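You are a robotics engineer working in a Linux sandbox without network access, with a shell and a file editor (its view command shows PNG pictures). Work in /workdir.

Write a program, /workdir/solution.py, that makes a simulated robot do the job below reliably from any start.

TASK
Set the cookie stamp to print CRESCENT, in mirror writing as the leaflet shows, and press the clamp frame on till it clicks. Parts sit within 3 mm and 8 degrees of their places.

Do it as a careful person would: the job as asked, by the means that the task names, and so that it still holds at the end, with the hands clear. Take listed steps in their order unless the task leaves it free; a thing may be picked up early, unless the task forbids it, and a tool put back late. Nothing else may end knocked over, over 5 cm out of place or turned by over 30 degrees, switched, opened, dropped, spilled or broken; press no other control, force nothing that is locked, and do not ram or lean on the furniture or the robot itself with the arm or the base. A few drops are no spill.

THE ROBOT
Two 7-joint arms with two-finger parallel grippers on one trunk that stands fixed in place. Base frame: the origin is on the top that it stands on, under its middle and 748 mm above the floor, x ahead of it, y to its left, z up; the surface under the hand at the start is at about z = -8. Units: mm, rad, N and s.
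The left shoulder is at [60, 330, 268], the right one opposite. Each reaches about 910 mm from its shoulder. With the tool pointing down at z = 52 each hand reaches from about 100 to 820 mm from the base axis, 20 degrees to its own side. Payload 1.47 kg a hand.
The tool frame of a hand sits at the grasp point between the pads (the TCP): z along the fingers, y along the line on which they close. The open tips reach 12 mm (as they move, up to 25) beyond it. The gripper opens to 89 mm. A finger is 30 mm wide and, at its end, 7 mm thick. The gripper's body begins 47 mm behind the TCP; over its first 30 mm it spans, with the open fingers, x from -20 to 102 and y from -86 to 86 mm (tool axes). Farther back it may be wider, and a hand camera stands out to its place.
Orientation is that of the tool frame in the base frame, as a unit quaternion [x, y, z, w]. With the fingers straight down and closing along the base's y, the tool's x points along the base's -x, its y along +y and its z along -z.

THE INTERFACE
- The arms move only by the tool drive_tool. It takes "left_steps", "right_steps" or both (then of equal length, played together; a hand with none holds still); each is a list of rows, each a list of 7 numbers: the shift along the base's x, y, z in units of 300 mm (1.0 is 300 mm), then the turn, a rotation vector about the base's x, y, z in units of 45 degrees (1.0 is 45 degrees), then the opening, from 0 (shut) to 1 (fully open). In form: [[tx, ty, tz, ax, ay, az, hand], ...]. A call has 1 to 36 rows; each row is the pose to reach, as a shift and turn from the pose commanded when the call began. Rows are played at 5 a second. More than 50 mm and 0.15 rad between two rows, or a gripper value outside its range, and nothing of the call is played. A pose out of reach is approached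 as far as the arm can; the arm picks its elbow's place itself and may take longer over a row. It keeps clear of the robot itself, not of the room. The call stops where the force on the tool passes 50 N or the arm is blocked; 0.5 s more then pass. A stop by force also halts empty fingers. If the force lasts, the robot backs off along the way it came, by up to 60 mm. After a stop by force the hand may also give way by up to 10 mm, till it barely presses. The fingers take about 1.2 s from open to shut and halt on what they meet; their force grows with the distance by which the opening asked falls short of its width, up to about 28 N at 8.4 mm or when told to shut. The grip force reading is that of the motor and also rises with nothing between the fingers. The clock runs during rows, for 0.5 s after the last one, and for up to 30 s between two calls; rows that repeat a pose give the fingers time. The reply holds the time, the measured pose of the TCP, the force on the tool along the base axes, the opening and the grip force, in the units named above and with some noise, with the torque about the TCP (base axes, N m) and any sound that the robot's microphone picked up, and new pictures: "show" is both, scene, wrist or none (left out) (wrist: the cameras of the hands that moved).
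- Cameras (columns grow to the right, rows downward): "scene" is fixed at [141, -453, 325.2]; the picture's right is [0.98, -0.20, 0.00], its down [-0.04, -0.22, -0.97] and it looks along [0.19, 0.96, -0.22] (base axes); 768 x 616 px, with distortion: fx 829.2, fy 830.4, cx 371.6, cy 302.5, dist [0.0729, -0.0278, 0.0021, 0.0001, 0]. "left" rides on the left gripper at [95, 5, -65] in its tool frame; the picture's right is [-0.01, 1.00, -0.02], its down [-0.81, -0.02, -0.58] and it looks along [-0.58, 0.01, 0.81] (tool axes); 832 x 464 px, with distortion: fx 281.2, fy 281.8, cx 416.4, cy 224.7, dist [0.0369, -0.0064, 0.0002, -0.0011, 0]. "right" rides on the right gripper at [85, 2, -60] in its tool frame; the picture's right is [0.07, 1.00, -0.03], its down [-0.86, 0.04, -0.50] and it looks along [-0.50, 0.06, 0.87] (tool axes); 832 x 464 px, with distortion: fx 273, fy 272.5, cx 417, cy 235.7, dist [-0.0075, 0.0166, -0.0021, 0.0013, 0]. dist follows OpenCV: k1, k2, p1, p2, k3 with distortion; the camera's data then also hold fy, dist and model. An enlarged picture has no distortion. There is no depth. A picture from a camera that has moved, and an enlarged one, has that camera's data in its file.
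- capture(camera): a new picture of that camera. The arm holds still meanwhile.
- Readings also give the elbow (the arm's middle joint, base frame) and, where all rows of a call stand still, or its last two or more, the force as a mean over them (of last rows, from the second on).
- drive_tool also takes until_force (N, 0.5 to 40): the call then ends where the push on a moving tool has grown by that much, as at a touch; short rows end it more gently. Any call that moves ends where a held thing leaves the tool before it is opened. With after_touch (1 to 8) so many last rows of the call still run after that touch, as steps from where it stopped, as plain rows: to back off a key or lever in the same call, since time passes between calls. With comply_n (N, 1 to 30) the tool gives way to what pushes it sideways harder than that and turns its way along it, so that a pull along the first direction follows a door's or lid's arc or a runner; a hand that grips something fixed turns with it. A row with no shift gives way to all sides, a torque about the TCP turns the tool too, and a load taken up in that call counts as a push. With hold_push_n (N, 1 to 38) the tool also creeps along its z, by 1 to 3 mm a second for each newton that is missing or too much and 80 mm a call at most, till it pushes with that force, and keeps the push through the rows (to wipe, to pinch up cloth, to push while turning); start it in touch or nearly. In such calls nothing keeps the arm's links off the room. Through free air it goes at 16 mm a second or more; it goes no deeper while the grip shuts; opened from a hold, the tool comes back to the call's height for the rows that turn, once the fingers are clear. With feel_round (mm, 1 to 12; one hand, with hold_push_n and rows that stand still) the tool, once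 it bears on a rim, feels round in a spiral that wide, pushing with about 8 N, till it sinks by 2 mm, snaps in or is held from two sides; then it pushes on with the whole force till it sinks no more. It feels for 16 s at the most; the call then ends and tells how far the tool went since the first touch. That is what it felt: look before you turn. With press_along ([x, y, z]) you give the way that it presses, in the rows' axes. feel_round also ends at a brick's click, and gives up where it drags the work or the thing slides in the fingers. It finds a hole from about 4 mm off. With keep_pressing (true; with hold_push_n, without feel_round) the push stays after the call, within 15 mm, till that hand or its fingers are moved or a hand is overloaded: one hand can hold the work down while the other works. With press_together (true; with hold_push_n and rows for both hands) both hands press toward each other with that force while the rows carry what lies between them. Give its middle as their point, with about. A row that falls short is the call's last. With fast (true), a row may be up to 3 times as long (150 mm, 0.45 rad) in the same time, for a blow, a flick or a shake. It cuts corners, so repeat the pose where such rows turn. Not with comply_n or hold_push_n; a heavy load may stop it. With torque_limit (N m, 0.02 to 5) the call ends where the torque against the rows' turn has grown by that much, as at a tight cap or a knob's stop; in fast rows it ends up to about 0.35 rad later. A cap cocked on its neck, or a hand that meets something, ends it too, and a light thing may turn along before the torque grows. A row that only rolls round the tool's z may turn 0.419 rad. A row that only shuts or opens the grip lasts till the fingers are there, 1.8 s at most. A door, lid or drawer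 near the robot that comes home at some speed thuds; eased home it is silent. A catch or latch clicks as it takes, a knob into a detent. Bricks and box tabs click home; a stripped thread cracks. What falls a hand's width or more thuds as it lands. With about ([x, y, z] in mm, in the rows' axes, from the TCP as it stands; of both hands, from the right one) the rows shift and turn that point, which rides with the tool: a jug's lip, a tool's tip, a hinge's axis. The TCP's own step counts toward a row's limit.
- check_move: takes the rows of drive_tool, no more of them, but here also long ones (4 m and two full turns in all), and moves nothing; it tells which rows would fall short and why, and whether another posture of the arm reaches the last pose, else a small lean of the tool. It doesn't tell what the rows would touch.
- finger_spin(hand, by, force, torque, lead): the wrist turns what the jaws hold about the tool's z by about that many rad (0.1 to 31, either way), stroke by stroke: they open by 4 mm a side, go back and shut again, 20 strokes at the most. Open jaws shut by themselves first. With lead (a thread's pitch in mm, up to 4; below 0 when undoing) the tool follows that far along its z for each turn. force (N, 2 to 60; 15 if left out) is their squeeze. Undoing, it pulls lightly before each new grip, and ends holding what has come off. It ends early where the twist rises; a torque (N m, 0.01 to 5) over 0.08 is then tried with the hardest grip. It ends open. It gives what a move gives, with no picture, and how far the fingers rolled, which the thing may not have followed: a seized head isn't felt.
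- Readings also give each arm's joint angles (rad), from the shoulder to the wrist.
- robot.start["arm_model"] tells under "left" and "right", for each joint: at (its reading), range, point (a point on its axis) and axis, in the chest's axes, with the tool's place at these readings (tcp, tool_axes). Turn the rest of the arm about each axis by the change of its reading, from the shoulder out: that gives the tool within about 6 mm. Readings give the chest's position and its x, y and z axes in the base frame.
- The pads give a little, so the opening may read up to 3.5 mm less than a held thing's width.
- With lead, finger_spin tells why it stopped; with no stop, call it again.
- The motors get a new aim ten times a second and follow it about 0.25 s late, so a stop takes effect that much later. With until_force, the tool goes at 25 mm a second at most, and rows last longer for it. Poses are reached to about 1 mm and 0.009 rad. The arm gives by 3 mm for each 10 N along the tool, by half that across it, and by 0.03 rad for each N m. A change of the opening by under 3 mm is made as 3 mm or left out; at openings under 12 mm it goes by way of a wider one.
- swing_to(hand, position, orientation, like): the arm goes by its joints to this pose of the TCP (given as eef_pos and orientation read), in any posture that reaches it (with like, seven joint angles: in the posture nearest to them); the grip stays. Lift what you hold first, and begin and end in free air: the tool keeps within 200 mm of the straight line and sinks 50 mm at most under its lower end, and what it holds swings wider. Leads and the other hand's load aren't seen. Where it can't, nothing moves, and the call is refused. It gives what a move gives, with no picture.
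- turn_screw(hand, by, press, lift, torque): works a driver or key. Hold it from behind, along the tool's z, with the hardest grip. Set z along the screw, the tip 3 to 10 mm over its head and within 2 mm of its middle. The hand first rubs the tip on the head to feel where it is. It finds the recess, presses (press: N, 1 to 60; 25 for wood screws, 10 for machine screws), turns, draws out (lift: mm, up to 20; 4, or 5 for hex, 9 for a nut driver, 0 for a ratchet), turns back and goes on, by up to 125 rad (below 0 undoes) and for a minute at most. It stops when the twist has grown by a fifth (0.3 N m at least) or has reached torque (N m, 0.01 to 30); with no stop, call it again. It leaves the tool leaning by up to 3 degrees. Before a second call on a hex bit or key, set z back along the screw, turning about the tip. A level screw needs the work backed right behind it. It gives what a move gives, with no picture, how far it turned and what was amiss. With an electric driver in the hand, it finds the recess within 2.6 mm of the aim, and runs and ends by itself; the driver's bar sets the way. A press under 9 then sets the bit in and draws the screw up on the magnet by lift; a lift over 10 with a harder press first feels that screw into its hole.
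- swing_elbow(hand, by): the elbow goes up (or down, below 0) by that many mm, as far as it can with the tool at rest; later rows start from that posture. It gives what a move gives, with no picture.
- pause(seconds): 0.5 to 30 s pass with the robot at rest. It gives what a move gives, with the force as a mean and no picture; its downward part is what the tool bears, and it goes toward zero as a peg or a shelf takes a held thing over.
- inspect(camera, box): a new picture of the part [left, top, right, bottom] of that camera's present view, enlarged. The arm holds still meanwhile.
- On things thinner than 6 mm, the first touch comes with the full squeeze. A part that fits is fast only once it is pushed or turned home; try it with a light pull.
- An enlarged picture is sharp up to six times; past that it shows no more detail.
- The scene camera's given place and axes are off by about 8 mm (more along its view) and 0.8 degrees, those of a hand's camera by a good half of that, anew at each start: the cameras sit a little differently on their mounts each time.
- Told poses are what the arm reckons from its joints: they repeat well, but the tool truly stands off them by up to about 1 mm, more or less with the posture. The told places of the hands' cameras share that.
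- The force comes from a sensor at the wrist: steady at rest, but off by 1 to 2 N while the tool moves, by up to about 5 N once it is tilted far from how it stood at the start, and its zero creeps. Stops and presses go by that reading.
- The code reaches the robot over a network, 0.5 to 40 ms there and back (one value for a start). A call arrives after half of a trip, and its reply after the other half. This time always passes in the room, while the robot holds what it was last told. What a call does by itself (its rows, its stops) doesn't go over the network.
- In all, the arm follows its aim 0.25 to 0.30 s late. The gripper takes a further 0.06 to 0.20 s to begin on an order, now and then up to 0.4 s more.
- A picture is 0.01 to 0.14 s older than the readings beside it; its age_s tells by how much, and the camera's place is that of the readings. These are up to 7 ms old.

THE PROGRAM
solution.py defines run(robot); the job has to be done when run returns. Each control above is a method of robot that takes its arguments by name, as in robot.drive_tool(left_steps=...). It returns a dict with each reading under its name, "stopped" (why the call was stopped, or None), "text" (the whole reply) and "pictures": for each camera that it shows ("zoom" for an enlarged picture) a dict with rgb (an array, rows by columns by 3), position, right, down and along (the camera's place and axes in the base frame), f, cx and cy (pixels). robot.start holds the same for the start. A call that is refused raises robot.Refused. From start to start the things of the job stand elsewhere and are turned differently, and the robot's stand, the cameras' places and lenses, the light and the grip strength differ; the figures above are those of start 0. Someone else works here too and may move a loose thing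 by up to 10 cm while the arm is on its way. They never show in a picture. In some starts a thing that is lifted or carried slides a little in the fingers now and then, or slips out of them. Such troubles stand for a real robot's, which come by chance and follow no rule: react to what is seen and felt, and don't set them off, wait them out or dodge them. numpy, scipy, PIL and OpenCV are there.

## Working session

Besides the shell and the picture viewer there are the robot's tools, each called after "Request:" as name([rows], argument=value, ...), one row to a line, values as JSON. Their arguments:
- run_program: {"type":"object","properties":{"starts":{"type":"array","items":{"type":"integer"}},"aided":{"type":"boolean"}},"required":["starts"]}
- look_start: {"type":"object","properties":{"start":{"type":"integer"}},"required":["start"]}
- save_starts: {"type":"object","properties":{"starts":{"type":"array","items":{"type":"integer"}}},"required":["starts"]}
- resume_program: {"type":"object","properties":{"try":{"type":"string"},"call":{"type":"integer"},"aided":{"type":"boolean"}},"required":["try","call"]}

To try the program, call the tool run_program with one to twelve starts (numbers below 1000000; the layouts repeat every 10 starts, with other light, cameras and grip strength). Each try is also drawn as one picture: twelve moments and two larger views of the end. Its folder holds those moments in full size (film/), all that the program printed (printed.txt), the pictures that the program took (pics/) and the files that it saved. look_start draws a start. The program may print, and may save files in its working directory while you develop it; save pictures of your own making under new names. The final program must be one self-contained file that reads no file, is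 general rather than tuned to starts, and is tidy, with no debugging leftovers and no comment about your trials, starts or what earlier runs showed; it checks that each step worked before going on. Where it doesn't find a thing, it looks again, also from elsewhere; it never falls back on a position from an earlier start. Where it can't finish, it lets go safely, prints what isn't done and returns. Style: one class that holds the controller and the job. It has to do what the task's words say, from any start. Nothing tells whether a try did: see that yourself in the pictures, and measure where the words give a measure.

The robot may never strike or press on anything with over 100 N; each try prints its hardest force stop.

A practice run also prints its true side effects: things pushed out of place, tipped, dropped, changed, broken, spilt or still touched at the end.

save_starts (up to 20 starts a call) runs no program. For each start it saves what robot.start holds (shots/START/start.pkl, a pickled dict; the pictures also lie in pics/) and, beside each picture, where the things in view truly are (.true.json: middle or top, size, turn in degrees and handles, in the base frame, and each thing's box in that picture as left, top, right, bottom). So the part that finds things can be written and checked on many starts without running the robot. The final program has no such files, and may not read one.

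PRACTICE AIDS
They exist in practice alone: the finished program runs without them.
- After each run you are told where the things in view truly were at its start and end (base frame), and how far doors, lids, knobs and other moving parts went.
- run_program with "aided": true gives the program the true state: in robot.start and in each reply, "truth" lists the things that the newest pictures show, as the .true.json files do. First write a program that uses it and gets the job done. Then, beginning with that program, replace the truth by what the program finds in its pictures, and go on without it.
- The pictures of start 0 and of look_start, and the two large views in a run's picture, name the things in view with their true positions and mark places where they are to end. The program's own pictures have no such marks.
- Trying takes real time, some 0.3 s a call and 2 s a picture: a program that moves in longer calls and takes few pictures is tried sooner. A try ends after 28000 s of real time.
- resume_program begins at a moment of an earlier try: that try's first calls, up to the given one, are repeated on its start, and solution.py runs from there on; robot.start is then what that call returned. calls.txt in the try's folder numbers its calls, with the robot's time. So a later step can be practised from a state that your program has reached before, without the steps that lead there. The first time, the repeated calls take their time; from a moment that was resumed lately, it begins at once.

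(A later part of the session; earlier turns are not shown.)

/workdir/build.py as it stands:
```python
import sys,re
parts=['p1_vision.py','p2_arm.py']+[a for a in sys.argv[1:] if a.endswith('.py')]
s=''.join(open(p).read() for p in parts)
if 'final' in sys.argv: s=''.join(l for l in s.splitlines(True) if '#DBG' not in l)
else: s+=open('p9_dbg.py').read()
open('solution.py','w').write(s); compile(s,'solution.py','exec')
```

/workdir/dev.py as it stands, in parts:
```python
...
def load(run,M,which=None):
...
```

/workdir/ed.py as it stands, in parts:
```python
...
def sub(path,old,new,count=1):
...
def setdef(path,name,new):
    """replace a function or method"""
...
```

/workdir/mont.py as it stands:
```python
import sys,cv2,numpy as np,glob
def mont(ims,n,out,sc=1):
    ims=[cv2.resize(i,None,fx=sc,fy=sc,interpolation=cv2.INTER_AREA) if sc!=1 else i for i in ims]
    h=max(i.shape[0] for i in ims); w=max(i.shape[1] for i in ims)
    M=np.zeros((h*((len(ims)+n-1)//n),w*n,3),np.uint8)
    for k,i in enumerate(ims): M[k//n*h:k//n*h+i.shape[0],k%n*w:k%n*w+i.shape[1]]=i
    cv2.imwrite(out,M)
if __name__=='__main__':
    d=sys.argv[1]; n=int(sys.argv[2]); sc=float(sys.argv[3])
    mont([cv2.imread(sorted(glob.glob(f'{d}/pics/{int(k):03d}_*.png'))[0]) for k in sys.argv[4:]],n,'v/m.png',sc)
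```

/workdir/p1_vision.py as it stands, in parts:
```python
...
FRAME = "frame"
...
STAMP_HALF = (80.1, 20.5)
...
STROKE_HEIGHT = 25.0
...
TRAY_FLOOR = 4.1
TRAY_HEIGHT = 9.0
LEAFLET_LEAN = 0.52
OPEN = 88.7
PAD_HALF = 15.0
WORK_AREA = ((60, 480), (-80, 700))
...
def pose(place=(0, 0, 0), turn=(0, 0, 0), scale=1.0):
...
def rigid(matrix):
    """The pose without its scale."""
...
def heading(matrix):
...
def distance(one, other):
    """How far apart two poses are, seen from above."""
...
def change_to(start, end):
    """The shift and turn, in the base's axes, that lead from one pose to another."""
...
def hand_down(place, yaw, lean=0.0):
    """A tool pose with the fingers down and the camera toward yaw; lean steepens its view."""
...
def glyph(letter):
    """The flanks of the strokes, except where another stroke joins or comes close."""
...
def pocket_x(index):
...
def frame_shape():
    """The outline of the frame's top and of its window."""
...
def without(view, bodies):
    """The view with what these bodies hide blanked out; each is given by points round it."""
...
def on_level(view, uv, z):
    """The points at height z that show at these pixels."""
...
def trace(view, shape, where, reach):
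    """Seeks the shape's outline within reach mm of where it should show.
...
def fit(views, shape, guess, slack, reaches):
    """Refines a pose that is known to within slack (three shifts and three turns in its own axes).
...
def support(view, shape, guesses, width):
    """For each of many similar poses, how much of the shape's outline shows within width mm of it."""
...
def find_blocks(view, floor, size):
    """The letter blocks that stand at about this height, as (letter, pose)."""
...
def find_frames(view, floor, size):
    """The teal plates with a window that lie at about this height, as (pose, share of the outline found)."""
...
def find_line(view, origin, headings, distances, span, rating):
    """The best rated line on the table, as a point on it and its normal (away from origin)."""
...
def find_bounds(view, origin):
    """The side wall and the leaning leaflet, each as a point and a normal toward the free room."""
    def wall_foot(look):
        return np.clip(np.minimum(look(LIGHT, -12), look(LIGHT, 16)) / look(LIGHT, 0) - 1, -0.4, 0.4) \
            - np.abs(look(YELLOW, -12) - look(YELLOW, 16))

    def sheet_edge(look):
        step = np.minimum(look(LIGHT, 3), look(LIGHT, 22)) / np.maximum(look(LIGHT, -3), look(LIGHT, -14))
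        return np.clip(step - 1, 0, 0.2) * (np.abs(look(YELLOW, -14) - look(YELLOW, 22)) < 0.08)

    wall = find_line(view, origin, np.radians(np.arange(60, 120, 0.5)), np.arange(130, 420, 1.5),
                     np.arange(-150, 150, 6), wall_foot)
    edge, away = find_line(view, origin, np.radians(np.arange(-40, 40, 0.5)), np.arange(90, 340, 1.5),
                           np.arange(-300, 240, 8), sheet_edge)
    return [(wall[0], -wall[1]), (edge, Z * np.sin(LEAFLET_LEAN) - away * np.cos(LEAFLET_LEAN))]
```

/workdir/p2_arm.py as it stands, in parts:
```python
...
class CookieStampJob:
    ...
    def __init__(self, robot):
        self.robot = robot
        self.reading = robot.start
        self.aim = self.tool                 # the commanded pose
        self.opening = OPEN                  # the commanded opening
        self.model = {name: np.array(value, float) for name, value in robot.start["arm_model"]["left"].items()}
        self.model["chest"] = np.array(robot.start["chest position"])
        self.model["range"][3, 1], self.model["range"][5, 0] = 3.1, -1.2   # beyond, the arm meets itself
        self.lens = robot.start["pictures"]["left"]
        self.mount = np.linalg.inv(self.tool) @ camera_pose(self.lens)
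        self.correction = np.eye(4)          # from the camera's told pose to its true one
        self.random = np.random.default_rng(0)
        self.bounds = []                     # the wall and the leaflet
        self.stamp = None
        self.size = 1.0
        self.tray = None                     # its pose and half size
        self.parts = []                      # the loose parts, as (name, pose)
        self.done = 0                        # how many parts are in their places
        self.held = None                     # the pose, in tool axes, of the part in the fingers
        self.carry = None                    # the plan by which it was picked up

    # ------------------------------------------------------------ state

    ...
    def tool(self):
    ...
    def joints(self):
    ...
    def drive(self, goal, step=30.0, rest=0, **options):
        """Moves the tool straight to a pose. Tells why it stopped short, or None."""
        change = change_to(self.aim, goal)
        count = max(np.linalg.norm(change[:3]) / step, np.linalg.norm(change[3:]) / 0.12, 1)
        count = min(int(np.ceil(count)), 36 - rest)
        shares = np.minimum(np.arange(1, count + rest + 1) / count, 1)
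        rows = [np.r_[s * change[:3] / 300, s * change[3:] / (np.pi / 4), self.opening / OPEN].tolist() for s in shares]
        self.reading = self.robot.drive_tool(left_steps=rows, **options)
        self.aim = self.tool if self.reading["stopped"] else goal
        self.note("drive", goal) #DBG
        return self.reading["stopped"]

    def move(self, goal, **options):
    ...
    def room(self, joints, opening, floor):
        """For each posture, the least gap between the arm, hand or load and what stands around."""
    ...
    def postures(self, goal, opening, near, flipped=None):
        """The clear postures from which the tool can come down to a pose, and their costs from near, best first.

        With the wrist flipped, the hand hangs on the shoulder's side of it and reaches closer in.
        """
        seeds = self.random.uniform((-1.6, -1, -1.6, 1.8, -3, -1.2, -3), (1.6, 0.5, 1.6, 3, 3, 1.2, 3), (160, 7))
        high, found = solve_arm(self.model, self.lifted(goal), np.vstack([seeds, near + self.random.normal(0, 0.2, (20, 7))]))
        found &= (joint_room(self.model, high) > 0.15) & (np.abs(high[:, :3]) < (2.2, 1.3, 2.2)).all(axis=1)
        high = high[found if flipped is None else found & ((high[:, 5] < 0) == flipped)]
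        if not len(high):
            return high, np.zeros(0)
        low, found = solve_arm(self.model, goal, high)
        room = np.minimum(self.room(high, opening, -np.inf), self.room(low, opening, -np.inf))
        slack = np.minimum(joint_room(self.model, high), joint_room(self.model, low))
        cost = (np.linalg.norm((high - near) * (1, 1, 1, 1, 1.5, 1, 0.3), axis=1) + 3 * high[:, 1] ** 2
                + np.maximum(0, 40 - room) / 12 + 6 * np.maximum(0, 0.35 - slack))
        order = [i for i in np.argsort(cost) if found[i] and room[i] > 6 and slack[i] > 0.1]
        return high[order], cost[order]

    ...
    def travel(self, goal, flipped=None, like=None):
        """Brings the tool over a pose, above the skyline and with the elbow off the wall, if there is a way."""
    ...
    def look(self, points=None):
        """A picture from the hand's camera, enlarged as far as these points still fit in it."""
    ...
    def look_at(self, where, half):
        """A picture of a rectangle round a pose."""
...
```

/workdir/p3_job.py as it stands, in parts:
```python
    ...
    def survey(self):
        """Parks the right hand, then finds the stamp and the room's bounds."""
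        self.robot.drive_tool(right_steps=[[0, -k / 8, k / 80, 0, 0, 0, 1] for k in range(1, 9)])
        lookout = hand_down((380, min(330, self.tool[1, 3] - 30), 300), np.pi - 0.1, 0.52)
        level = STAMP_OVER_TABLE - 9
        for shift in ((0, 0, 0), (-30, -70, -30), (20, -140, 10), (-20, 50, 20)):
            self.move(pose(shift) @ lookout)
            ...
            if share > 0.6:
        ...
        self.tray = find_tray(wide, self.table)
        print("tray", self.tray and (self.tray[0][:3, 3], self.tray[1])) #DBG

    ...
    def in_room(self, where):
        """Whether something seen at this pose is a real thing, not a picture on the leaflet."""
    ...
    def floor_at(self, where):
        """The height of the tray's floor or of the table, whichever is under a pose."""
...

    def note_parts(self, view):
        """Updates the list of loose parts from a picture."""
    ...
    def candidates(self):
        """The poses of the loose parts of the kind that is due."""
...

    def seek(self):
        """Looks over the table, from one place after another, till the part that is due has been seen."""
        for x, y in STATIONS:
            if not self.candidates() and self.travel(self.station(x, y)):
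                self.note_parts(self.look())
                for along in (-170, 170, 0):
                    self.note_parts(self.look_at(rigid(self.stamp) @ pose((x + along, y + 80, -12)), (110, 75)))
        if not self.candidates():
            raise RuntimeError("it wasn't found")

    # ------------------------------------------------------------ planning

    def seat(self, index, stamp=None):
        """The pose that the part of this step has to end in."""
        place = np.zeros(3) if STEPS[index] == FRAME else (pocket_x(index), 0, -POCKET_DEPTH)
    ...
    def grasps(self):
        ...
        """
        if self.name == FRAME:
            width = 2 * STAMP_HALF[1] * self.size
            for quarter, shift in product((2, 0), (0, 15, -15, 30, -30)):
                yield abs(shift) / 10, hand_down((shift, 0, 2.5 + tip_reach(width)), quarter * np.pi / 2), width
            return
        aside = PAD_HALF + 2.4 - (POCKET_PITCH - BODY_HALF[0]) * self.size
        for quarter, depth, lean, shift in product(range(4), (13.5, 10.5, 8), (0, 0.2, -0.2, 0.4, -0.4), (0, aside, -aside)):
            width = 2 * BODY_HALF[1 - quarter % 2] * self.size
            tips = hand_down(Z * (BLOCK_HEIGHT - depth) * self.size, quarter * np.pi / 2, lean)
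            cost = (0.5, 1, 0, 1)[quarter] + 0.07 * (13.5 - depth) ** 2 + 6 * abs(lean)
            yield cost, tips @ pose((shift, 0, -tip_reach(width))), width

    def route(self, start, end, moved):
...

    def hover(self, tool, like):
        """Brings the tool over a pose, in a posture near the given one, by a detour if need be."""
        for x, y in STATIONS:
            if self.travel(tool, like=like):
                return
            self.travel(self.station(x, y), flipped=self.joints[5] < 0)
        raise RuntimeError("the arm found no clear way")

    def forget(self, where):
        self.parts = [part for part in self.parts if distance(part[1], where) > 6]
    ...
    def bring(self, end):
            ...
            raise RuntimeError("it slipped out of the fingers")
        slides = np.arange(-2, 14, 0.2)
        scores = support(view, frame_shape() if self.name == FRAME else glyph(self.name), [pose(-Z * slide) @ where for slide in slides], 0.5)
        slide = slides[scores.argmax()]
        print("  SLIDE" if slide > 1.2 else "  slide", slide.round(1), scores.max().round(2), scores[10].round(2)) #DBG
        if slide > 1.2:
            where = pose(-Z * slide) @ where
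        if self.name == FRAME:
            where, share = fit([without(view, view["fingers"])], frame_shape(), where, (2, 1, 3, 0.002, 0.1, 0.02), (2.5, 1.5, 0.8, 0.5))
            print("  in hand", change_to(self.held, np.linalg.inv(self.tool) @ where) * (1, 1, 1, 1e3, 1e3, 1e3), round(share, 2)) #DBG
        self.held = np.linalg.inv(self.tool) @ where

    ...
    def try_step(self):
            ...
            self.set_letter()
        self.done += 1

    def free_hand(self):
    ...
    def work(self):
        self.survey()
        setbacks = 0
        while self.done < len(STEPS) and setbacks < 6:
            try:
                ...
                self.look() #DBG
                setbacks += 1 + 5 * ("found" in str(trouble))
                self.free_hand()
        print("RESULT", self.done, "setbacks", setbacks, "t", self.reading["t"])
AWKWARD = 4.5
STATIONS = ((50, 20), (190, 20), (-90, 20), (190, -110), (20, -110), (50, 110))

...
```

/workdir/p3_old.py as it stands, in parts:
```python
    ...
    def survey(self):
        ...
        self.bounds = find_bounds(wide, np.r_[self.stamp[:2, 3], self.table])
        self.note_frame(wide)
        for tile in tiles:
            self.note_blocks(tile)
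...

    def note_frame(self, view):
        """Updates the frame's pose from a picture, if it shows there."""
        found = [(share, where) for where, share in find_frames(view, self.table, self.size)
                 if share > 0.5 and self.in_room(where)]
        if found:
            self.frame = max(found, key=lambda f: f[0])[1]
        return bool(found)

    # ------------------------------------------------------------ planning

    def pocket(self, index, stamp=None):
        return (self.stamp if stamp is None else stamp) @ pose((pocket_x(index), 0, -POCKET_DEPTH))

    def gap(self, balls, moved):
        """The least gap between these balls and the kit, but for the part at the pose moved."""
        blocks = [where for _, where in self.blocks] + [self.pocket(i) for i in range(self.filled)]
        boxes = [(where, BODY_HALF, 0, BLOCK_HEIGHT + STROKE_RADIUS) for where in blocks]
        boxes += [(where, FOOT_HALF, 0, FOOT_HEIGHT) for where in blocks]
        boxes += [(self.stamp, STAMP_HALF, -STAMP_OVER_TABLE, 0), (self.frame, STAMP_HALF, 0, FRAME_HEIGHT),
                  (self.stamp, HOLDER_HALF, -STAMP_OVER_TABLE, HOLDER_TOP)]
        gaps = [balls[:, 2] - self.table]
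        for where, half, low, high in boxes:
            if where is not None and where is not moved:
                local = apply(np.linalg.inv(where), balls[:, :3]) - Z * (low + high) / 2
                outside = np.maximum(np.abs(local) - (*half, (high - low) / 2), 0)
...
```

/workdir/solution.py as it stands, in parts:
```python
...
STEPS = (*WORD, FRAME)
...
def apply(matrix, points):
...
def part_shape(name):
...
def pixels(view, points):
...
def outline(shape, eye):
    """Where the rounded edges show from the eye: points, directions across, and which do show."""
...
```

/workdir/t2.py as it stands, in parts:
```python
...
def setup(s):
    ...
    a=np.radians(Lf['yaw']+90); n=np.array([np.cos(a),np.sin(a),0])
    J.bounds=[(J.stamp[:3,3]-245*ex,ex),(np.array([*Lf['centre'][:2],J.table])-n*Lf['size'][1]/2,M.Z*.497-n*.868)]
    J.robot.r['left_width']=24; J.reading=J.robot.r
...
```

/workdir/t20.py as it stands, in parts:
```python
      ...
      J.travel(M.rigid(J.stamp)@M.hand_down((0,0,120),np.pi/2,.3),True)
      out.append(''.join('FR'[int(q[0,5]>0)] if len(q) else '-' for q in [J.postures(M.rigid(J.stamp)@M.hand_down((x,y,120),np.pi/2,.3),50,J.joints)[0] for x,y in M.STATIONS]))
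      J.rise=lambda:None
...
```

View /workdir/v/m.png

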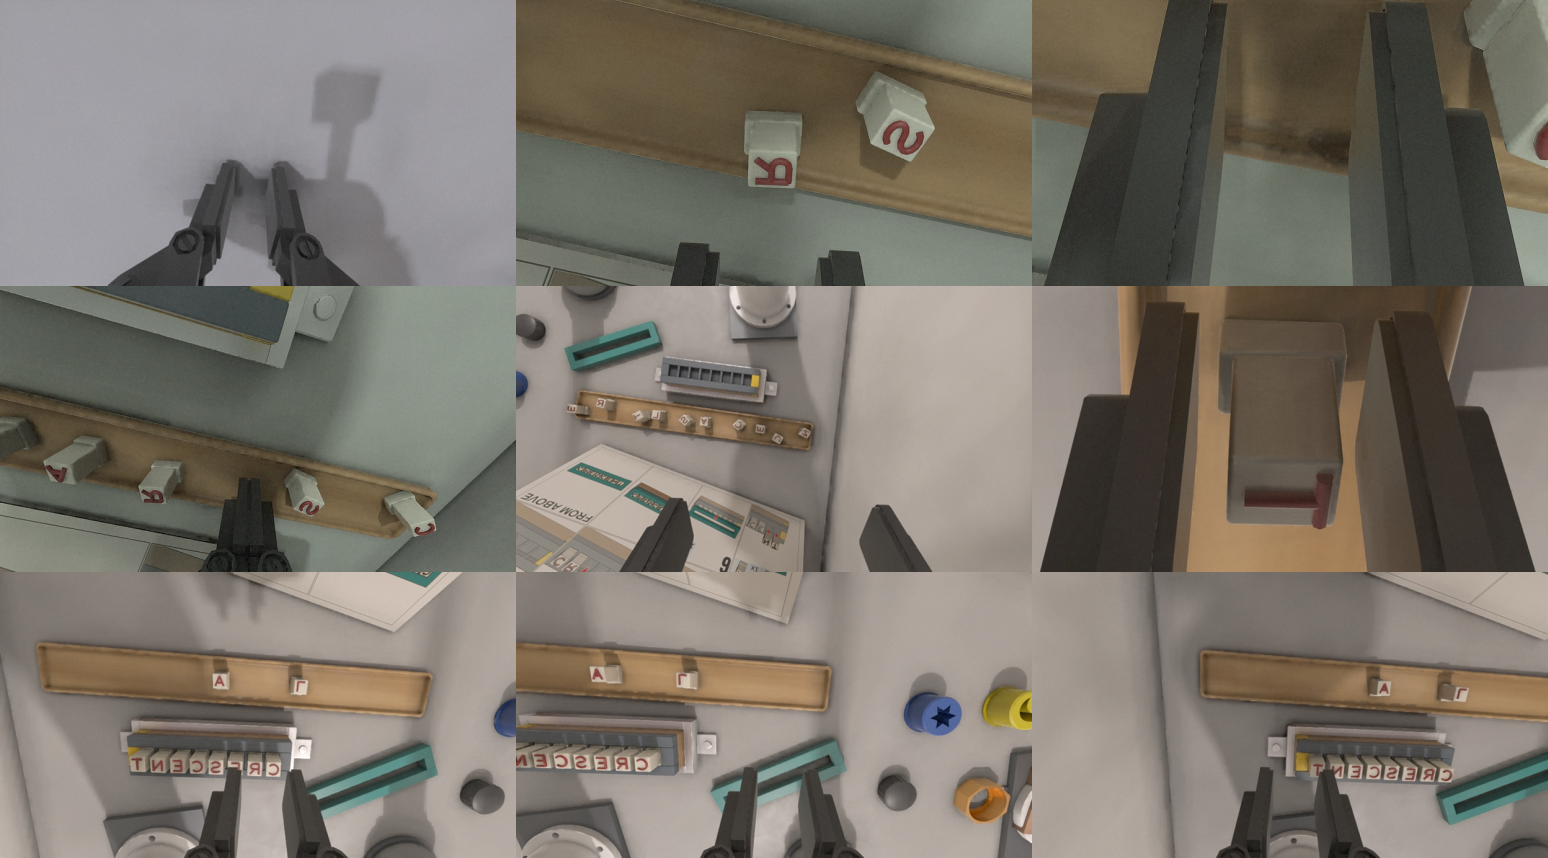

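```bash
cd /workdir && cat > t22.py <<'E'
from dev import *
import solution as M,sys
ims=[]
for a in sys.argv[1:]:
    r,w=a.split(':')
    for v in load(r,M,[int(x) for x in w.split(',')]):
        e=v['e']; im=(255*(v['rgb'][...,::-1]/255.)**.6).astype(np.uint8).copy(); n=M.STEPS[e['filled']]; W=e['tool']@e['held']
        p,o,s=M.outline(M.part_shape(n),M.apply(np.linalg.inv(W),v['camera'][:3,3]))
        uv=M.pixels(v,M.apply(W,p[s]))
        for u in uv: cv2.circle(im,tuple((u*16).astype(int).tolist()),12,(0,255,0),-1,cv2.LINE_AA,4)
        c=int(np.clip(uv[:,0].mean(),130,700)); ims.append(im[:,c-130:c+130])
mont(ims,6,'v/m.png',1)
E
python3 t22.py 013_start113:41,59 013_start108:43 013_start107:12,40,56; grep -A2 "SLIDE 5.2" runs/013_start113/trace.txt | cut -c1-100
```

```text
  SLIDE 5.2 0.46 0.26
  in hand [ 0.09  0.33  0.19  0.15 -2.18 -0.62] 0.85
    406.6 drive [266.7 367.9 101.2] err [-0.2 -0.4 -0.3] F [0.0, 0.0, -0.5] w 41.6  
```

View /workdir/v/m.png

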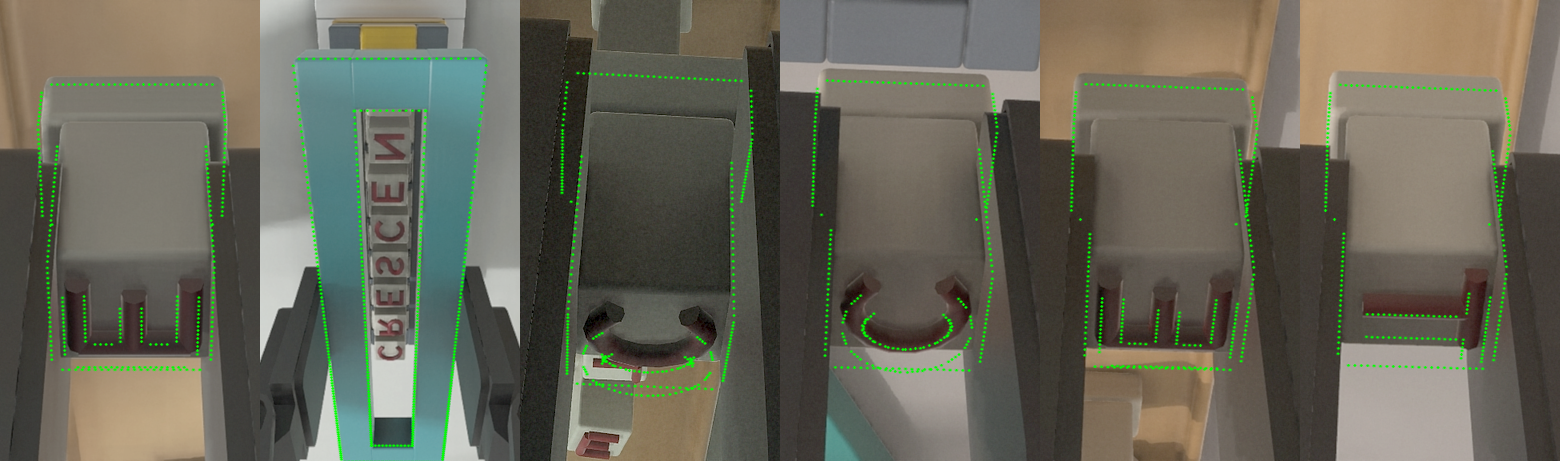

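```bash
cd /workdir && python3 - <<'E'
from dev import *
L=pickle.load(open('runs/013_start104/log.pkl','rb')); print(L[76]['joints'],L[77]['joints'])
import re
for d in sorted(glob.glob('runs/01[23]*')):
    L=pickle.load(open(d+'/log.pkl','rb')); o=[]
    for a,b in zip(L,L[1:]):
        if a['tag']==b['tag']=='take' and np.abs(a['joints']-b['joints']).max()>.5 and np.linalg.norm((a['tool']-b['tool'])[:2,3])<9: o.append((a['joints'],b['joints']))
    for x in o[:2]: print(d[-4:],*x)
for s in range(10):
    st=pickle.load(open(f'shots/{s}/start.pkl','rb')); print(st['left_eef_pos'],st['right_eef_pos'],end=' | ')
E
grep -h "  refused" runs/013*/trace.txt | cut -c1-80 | awk 'NR%4==0' | head -30
```

```text
[ 1.95 -0.22 -0.71  2.65  2.91 -0.68  2.8 ] [ 3.05 -0.18 -1.76  2.72  2.7  -0.42  3.05]
art7 [-1.42 -0.28  1.44  2.46 -2.74 -0.77 -2.02] [-1.94 -0.38  1.93  2.53 -2.47 -0.58 -2.33]
art8 [ 0.14 -0.31 -0.77  2.74 -0.57  0.49 -2.4 ] [ 0.3   0.05 -0.86  2.81 -0.04  0.11 -2.88]
t100 [-0.61 -0.38  0.97  2.66 -2.69 -0.76  1.58] [-1.38 -0.26  1.75  2.74 -2.48 -0.43  1.36]
t101 [-0.83 -0.3   1.52  2.47 -2.68 -0.75 -0.84] [-1.35 -0.42  2.03  2.53 -2.37 -0.56 -1.15]
t102 [-0.38 -0.34  1.22  2.57 -2.67 -0.74  1.52] [-1.05 -0.34  1.89  2.64 -2.42 -0.5   1.25]
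t104 [ 1.95 -0.22 -0.71  2.65  2.91 -0.68  2.8 ] [ 3.05 -0.18 -1.76  2.72  2.7  -0.42  3.05]
t104 [-0.28 -0.22  1.52  2.47 -2.8  -0.71 -0.84] [-0.88 -0.37  2.07  2.55 -2.44 -0.52 -1.22]
t106 [-0.54 -0.32  1.15  2.6  -2.7  -0.73 -1.  ] [-1.29 -0.31  1.89  2.67 -2.45 -0.47 -1.27]
t107 [-1.42 -0.3   1.43  2.47 -2.71 -0.76 -2.06] [-1.95 -0.36  1.94  2.54 -2.47 -0.56 -2.31]
t109 [ 1.66 -0.32 -1.23  2.54  2.69 -0.56 -0.01] [ 2.25 -0.31 -1.84  2.58  2.51 -0.35  0.1 ]
t109 [ 1.93 -0.28 -1.15  2.6   2.75 -0.7  -0.75] [ 2.76 -0.3  -1.93  2.66  2.46 -0.47 -0.41]
t112 [ 1.4   0.33 -1.91  2.57  0.47  0.74 -1.93] [ 0.74  0.23 -1.2   2.61  0.45  0.49 -1.92]
t112 [-0.4  -0.33  1.25  2.56 -2.68 -0.74 -1.6 ] [-1.07 -0.34  1.92  2.63 -2.43 -0.49 -1.87]
t113 [ 0.45 -0.26 -0.94  2.61 -0.33  0.72  0.99] [ 0.54  0.1  -0.98  2.66  0.21  0.43  0.61]
t113 [-0.87 -0.29  1.41  2.49 -2.7  -0.75 -1.58] [-1.48 -0.38  2.01  2.57 -2.4  -0.52 -1.89]
[419.0, 485.0, 265.5] [390.3, 29.9, 330.7] | [390.9, 402.8, 334.1] [455.2, 85.6, 245.3] | [403.4, 523.4, 320.4] [462.2, 4.7, 275.0] | [415.2, 467.4, 341.1] [454.8, 85.3, 269.2] | [361.1, 414.8, 333.5] [388.5, 50.6, 291.8] | [369.9, 518.1, 304.3] [462.6, 23.9, 353.1] | [398.0, 448.1, 341.0] [388.9, 40.2, 304.2] | [283.4, 365.4, 268.6] [462.2, 21.9, 305.9] | [431.6, 474.2, 278.7] [462.7, 7.0, 341.7] | [376.0, 518.9, 309.5] [389.0, 45.6, 309.2] |   refused [ 0.15 -0.87  0.71  2.79 -2.79 -0.89 -2.26] [171. 205. 157.] it found 
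  refused [-0.43 -0.94  0.58  2.86 -2.49 -0.91  2.64] [225. 234. 154.] it found 
  refused [ 1.03 -0.31 -1.16  2.58  2.71 -0.73 -1.34] [273. 401.  99.] it found 
```

```bash
cd /workdir && python3 - <<'E'
from ed import *
P='p1_vision.py'
sub(P,'"""The side wall and the leaning leaflet, each as a point and a normal toward the free room."""','''"""The side wall, the leaning leaflet and the wall behind it, each as a point and a normal toward the room."""''')
sub(P,'''    return [(wall[0], -wall[1]), (edge, Z * np.sin(LEAFLET_LEAN) - away * np.cos(LEAFLET_LEAN))]''','''    return [(foot, -aside), (edge, Z * np.sin(LEAFLET_LEAN) - away * np.cos(LEAFLET_LEAN)),
            (edge + away * LEAFLET_DEPTH, np.cross(Z, aside))]''')
sub(P,'''    wall = find_line(view, origin, np.radians(np.arange(60, 120, 0.5)), np.arange(130, 420, 1.5),
                     np.arange''','''    foot, aside = find_line(view, origin, np.radians(np.arange(60, 120, 0.5)), np.arange(130, 420, 1.5),
                            np.arange''')
sub(P,'LEAFLET_LEAN = 0.52\n','LEAFLET_LEAN = 0.52\nLEAFLET_DEPTH = 170.0\n')
P='p2_arm.py'
sub(P,'''        self.aim = self.tool if self.reading["stopped"] else goal
        self.note("drive", goal) #DBG
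        return self.reading["stopped"]
''','''        stopped = self.reading["stopped"] or next((key for key in self.reading if "out of reach" in key), None)
        self.aim = self.tool if stopped else goal
        self.note("drive", goal) #DBG
        return stopped
''')
sub(P,'6 * np.maximum(0, 0.35 - slack))','5 * np.maximum(0, 0.4 - slack))')
sub(P,'(2.2, 1.3, 2.2)','(1.9, 1.3, 2.0)')
sub(P,'# the wall and the leaflet','# the walls and the leaflet')
sub(P,'''        self.carry = None                    # the plan by which it was picked up
''','''        self.carry = None                    # the plan by which it was picked up
        self.setbacks = 0                    # how often the present step has gone wrong
''')
P='p3_job.py'
sub(P,'''        self.robot.drive_tool(right_steps=[[0, -k / 8, k / 80, 0, 0, 0, 1] for k in range(1, 9)])
''','''        aside = (np.array(RIGHT_HAND_PARKED) - self.reading["right_eef_pos"]) / 300
        self.robot.drive_tool(right_steps=[[*(aside * k / 14).tolist(), 0, 0, 0, 1] for k in range(1, 15)])
''')
sub(P,'''        print("tray", self.tray''','''        self.note_frame(wide)
        print("tray", self.tray''')
setdef(P,'note_parts','''
    def note_frame(self, view):
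        """Updates the loose frame's pose from a picture, if it shows there."""
        found = [frame for frame in find_frames(view, self.table, self.size) if frame[1] > 0.5 and self.in_room(frame[0])]
        if found:
            self.parts = [part for part in self.parts if part[0] != FRAME] + [(FRAME, max(found, key=lambda f: f[1])[0])]
            print("    sees frame", self.parts[-1][1][:3, 3], [round(float(s), 2) for _, s in found]) #DBG

    def note_blocks(self, view):
        """Updates the poses of the loose blocks that show in a picture."""
        found = []
        for letter, where in find_blocks(view, self.table + TRAY_FLOOR * self.size, self.size):
            top = apply(where, Z * STROKE_HEIGHT)
            x, y, _ = apply(np.linalg.inv(self.stamp), on_level(view, pixels(view, top), self.skyline))
            if self.in_room(where) and not (abs(y) < 10 and pocket_x(self.done - 0.5) < x < STAMP_HALF[0]):
                true_top = on_level(view, pixels(view, top), self.floor_at(where) + STROKE_HEIGHT * self.size)
                found.append((letter, pose(true_top - top) @ where))
        self.parts = found + [old for old in self.parts if all(distance(old[1], new[1]) > 11 for new in found)]
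        print("    sees", [(l, *w[:2, 3].round().tolist()) for l, w in found]) #DBG

    def note_parts(self, view):
        self.note_blocks(view)
        self.note_frame(view)
''')
setdef(P,'station','''
    def look_down_on(self, spot, flipped=None):
        """Brings the camera over a spot, given in the stamp's axes, if the arm can."""
        above = rigid(self.stamp) @ pose((*spot, 120))
        return any(self.travel(above @ pose(turn=Z * yaw) @ hand_down(-80 * X, 0, 0.3), flipped)
                   for yaw in (np.pi / 2, np.pi, 0))
''')
setdef(P,'seek','''
    def seek(self):
        """Looks over the table, from one place after another, till the part that is due has been seen."""
        here = apply(np.linalg.inv(rigid(self.stamp)), self.tool[:3, 3])[:2]
        for spot in [here] * bool(self.setbacks) + LOOKOUTS:
            if not self.candidates() and self.look_down_on(spot):
                wide = self.look()
                self.note_parts(wide)
                below = pose((*wide["camera"][:2, 3], self.table + STROKE_HEIGHT), Z * heading(wide["camera"]))
                for along in (-170, 170, 0):
                    self.note_parts(self.look_at(below @ pose(X * along), (110, 75)))
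        if not self.candidates():
            raise RuntimeError("it wasn't found")
''')
setdef(P,'hover','''
    def hover(self, tool, like):
        """Brings the tool over a pose, in a posture near the given one, by a detour if need be."""
        for spot in LOOKOUTS:
            if self.travel(tool, like=like):
                return
            self.look_down_on(spot, flipped=self.joints[5] < 0)
        raise RuntimeError("the arm found no clear way")
''')
sub(P,'STATIONS = ((50, 20), (190, 20), (-90, 20), (190, -110), (20, -110), (50, 110))','LOOKOUTS = [(50, 100), (190, 100), (-90, 100), (200, -50), (30, -50), (320, 0), (50, 190)]\nRIGHT_HAND_PARKED = (360, -330, 400)')
sub(P,'''        slides = np.arange(-2, 14, 0.2)
        scores = support(view, frame_shape() if self.name == FRAME else glyph(self.name), [pose(-Z * slide) @ where for slide in slides], 0.5)
        slide = slides[scores.argmax()]
        print("  SLIDE" if slide > 1.2 else "  slide", slide.round(1), scores.max().round(2), scores[10].round(2)) #DBG
        if slide > 1.2:
            where = pose(-Z * slide) @ where
        if self.name == FRAME:
            where, share = fit([without(view, view["fingers"])], frame_shape(), where, (2, 1, 3, 0.002, 0.1, 0.02), (2.5, 1.5, 0.8, 0.5))
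            print("  in hand", change_to(self.held, np.linalg.inv(self.tool) @ where) * (1, 1, 1, 1e3, 1e3, 1e3), round(share, 2)) #DBG
''','''        if self.name == FRAME:
            fits = [fit([without(view, view["fingers"])], frame_shape(), pose(-Z * slide) @ where,
                        (2, 1, 3, 0.002, 0.1, 0.02), (2.5, 1.5, 0.8, 0.5)) for slide in (0, 4, 8)]
            where = max(fits, key=lambda f: f[1])[0]
            print("  in hand", change_to(self.held, np.linalg.inv(self.tool) @ where) * (1, 1, 1, 1e3, 1e3, 1e3), [f[1].round(2) for f in fits]) #DBG
        else:
            slides = np.arange(-2, 12, 0.2)
            scores = support(view, glyph(self.name), [pose(-Z * slide) @ where for slide in slides], 0.5)
            slide = slides[np.argmax(scores - 0.01 * slides)]
            where = pose(-Z * slide * (slide > 1)) @ where
            print("  SLIDE" if slide > 1 else "  slide", slide.round(1), scores.max().round(2), scores[10].round(2)) #DBG
''')
sub(P,'''        setbacks = 0
        while self.done < len(STEPS) and setbacks < 6:''','''        setbacks = 0
        while self.done < len(STEPS) and setbacks < 6:''')
sub(P,'''                setbacks += 1 + 5 * ("found" in str(trouble))
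''','''                setbacks += 1 + 5 * ("wasn't found" in str(trouble))
                self.setbacks += 1
''')
sub(P,'        self.done += 1\n','        self.done, self.setbacks = self.done + 1, 0\n')
sub('t20.py',"      out.append(''.join(","      pass#(")
sub('t2.py',"M.Z*.497-n*.868)]","M.Z*.497-n*.868)]; J.bounds.append((J.bounds[1][0]+n*170,np.cross(M.Z,-ex)))")
E
python3 build.py p3_job.py; export OMP_NUM_THREADS=1 OPENBLAS_NUM_THREADS=1; python3 t20.py 0 3 4 5 14 24 > /tmp/a & python3 t20.py 7 8 9 19 > /tmp/b; wait; cat /tmp/a /tmp/b
```

```text
0 C:1.6F R:1.7F E:2.0F S:1.7F C*:2.6F C:1.1F E*:2.5F E:0.8F N*:2.5R N:1.9F T*:3.2R T:2.8F f:1.7F 12 s
3 C:2.3F R*:4.0R R:3.0F E:3.0F~ S:1.7F C:3.5F E*:4.2R E:3.7F N:2.2F T:3.4F f:1.7F 12 s
4 C:1.8F R*:2.5F R:1.2F E:1.9F S:1.4F C*:3.0R C:2.1F E:1.3F N:1.0F T*:2.6R T:2.1F f:3.3F 17 s
5 C:2.9F~ R:3.1F E:2.0F S:3.0F C*:4.3R C:3.4F E*:4.3R E:3.5F N:2.8F T:3.7F f:3.0F 18 s
14 C:1.7F R:3.6F E:2.1F S*:2.7R S:2.7F C*:4.6R C:2.4F E*:2.5F E:1.1F N:1.2F T:3.3FFLIP f:3.3F 35 s
24 C:1.8F R:3.7F E:1.5F S*:3.2R S:2.0F C:1.5F E:1.4F N:2.6F T*:2.9R T:1.9F f:3.1F 20 s
7 C:1.3F R:3.2F E:3.7F S:2.0F C*:3.0R C:2.3F E*:3.2R E:2.4F N*:4.6R N:2.8F T*:4.1R T:4.1F f:3.5F 59 s
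8 C:2.1F R:2.5F E:2.0F S*:3.6R S:2.3F C*:3.5R~ C:2.5F E:1.4F N:2.2F T:2.3F f:1.7F 9 s
9 C:4.3F R:4.4F E:3.9F~ S:2.3F C:3.4F E*:2.8R E:2.2F N:2.3F T*:4.8R T:2.3F f:3.3F 48 s
19 C:4.2F R:4.3F~ E:3.5F S:3.2F~ C*:3.0R C:2.4F E:2.1F N:3.6F T*:4.3R T:2.3F f:3.2F 26 s
```

```bash
cd /workdir && sed -i 's/(1.9, 1.3, 2.0)/(1.95, 1.3, 2.2)/' p2_arm.py && python3 build.py p3_job.py && cat > judge.py <<'E'
import sys,glob,pickle,numpy as np
# judge a run from the last truth seen of each thing
for d in sorted(glob.glob('runs/'+sys.argv[1]+'*')):
    t=open(d+'/trace.txt').read()
    print(d[5:],'feel',t.count('FEEL'),'slides',t.count('SLIDE'),'parts',t.count('\nPART'),'refused',t.count('  refused'),'|',*[l[8:70]+';' for l in t.splitlines() if l.startswith('SETBACK')],t.splitlines()[-1][:90])
E
```

```text
(no output)
```

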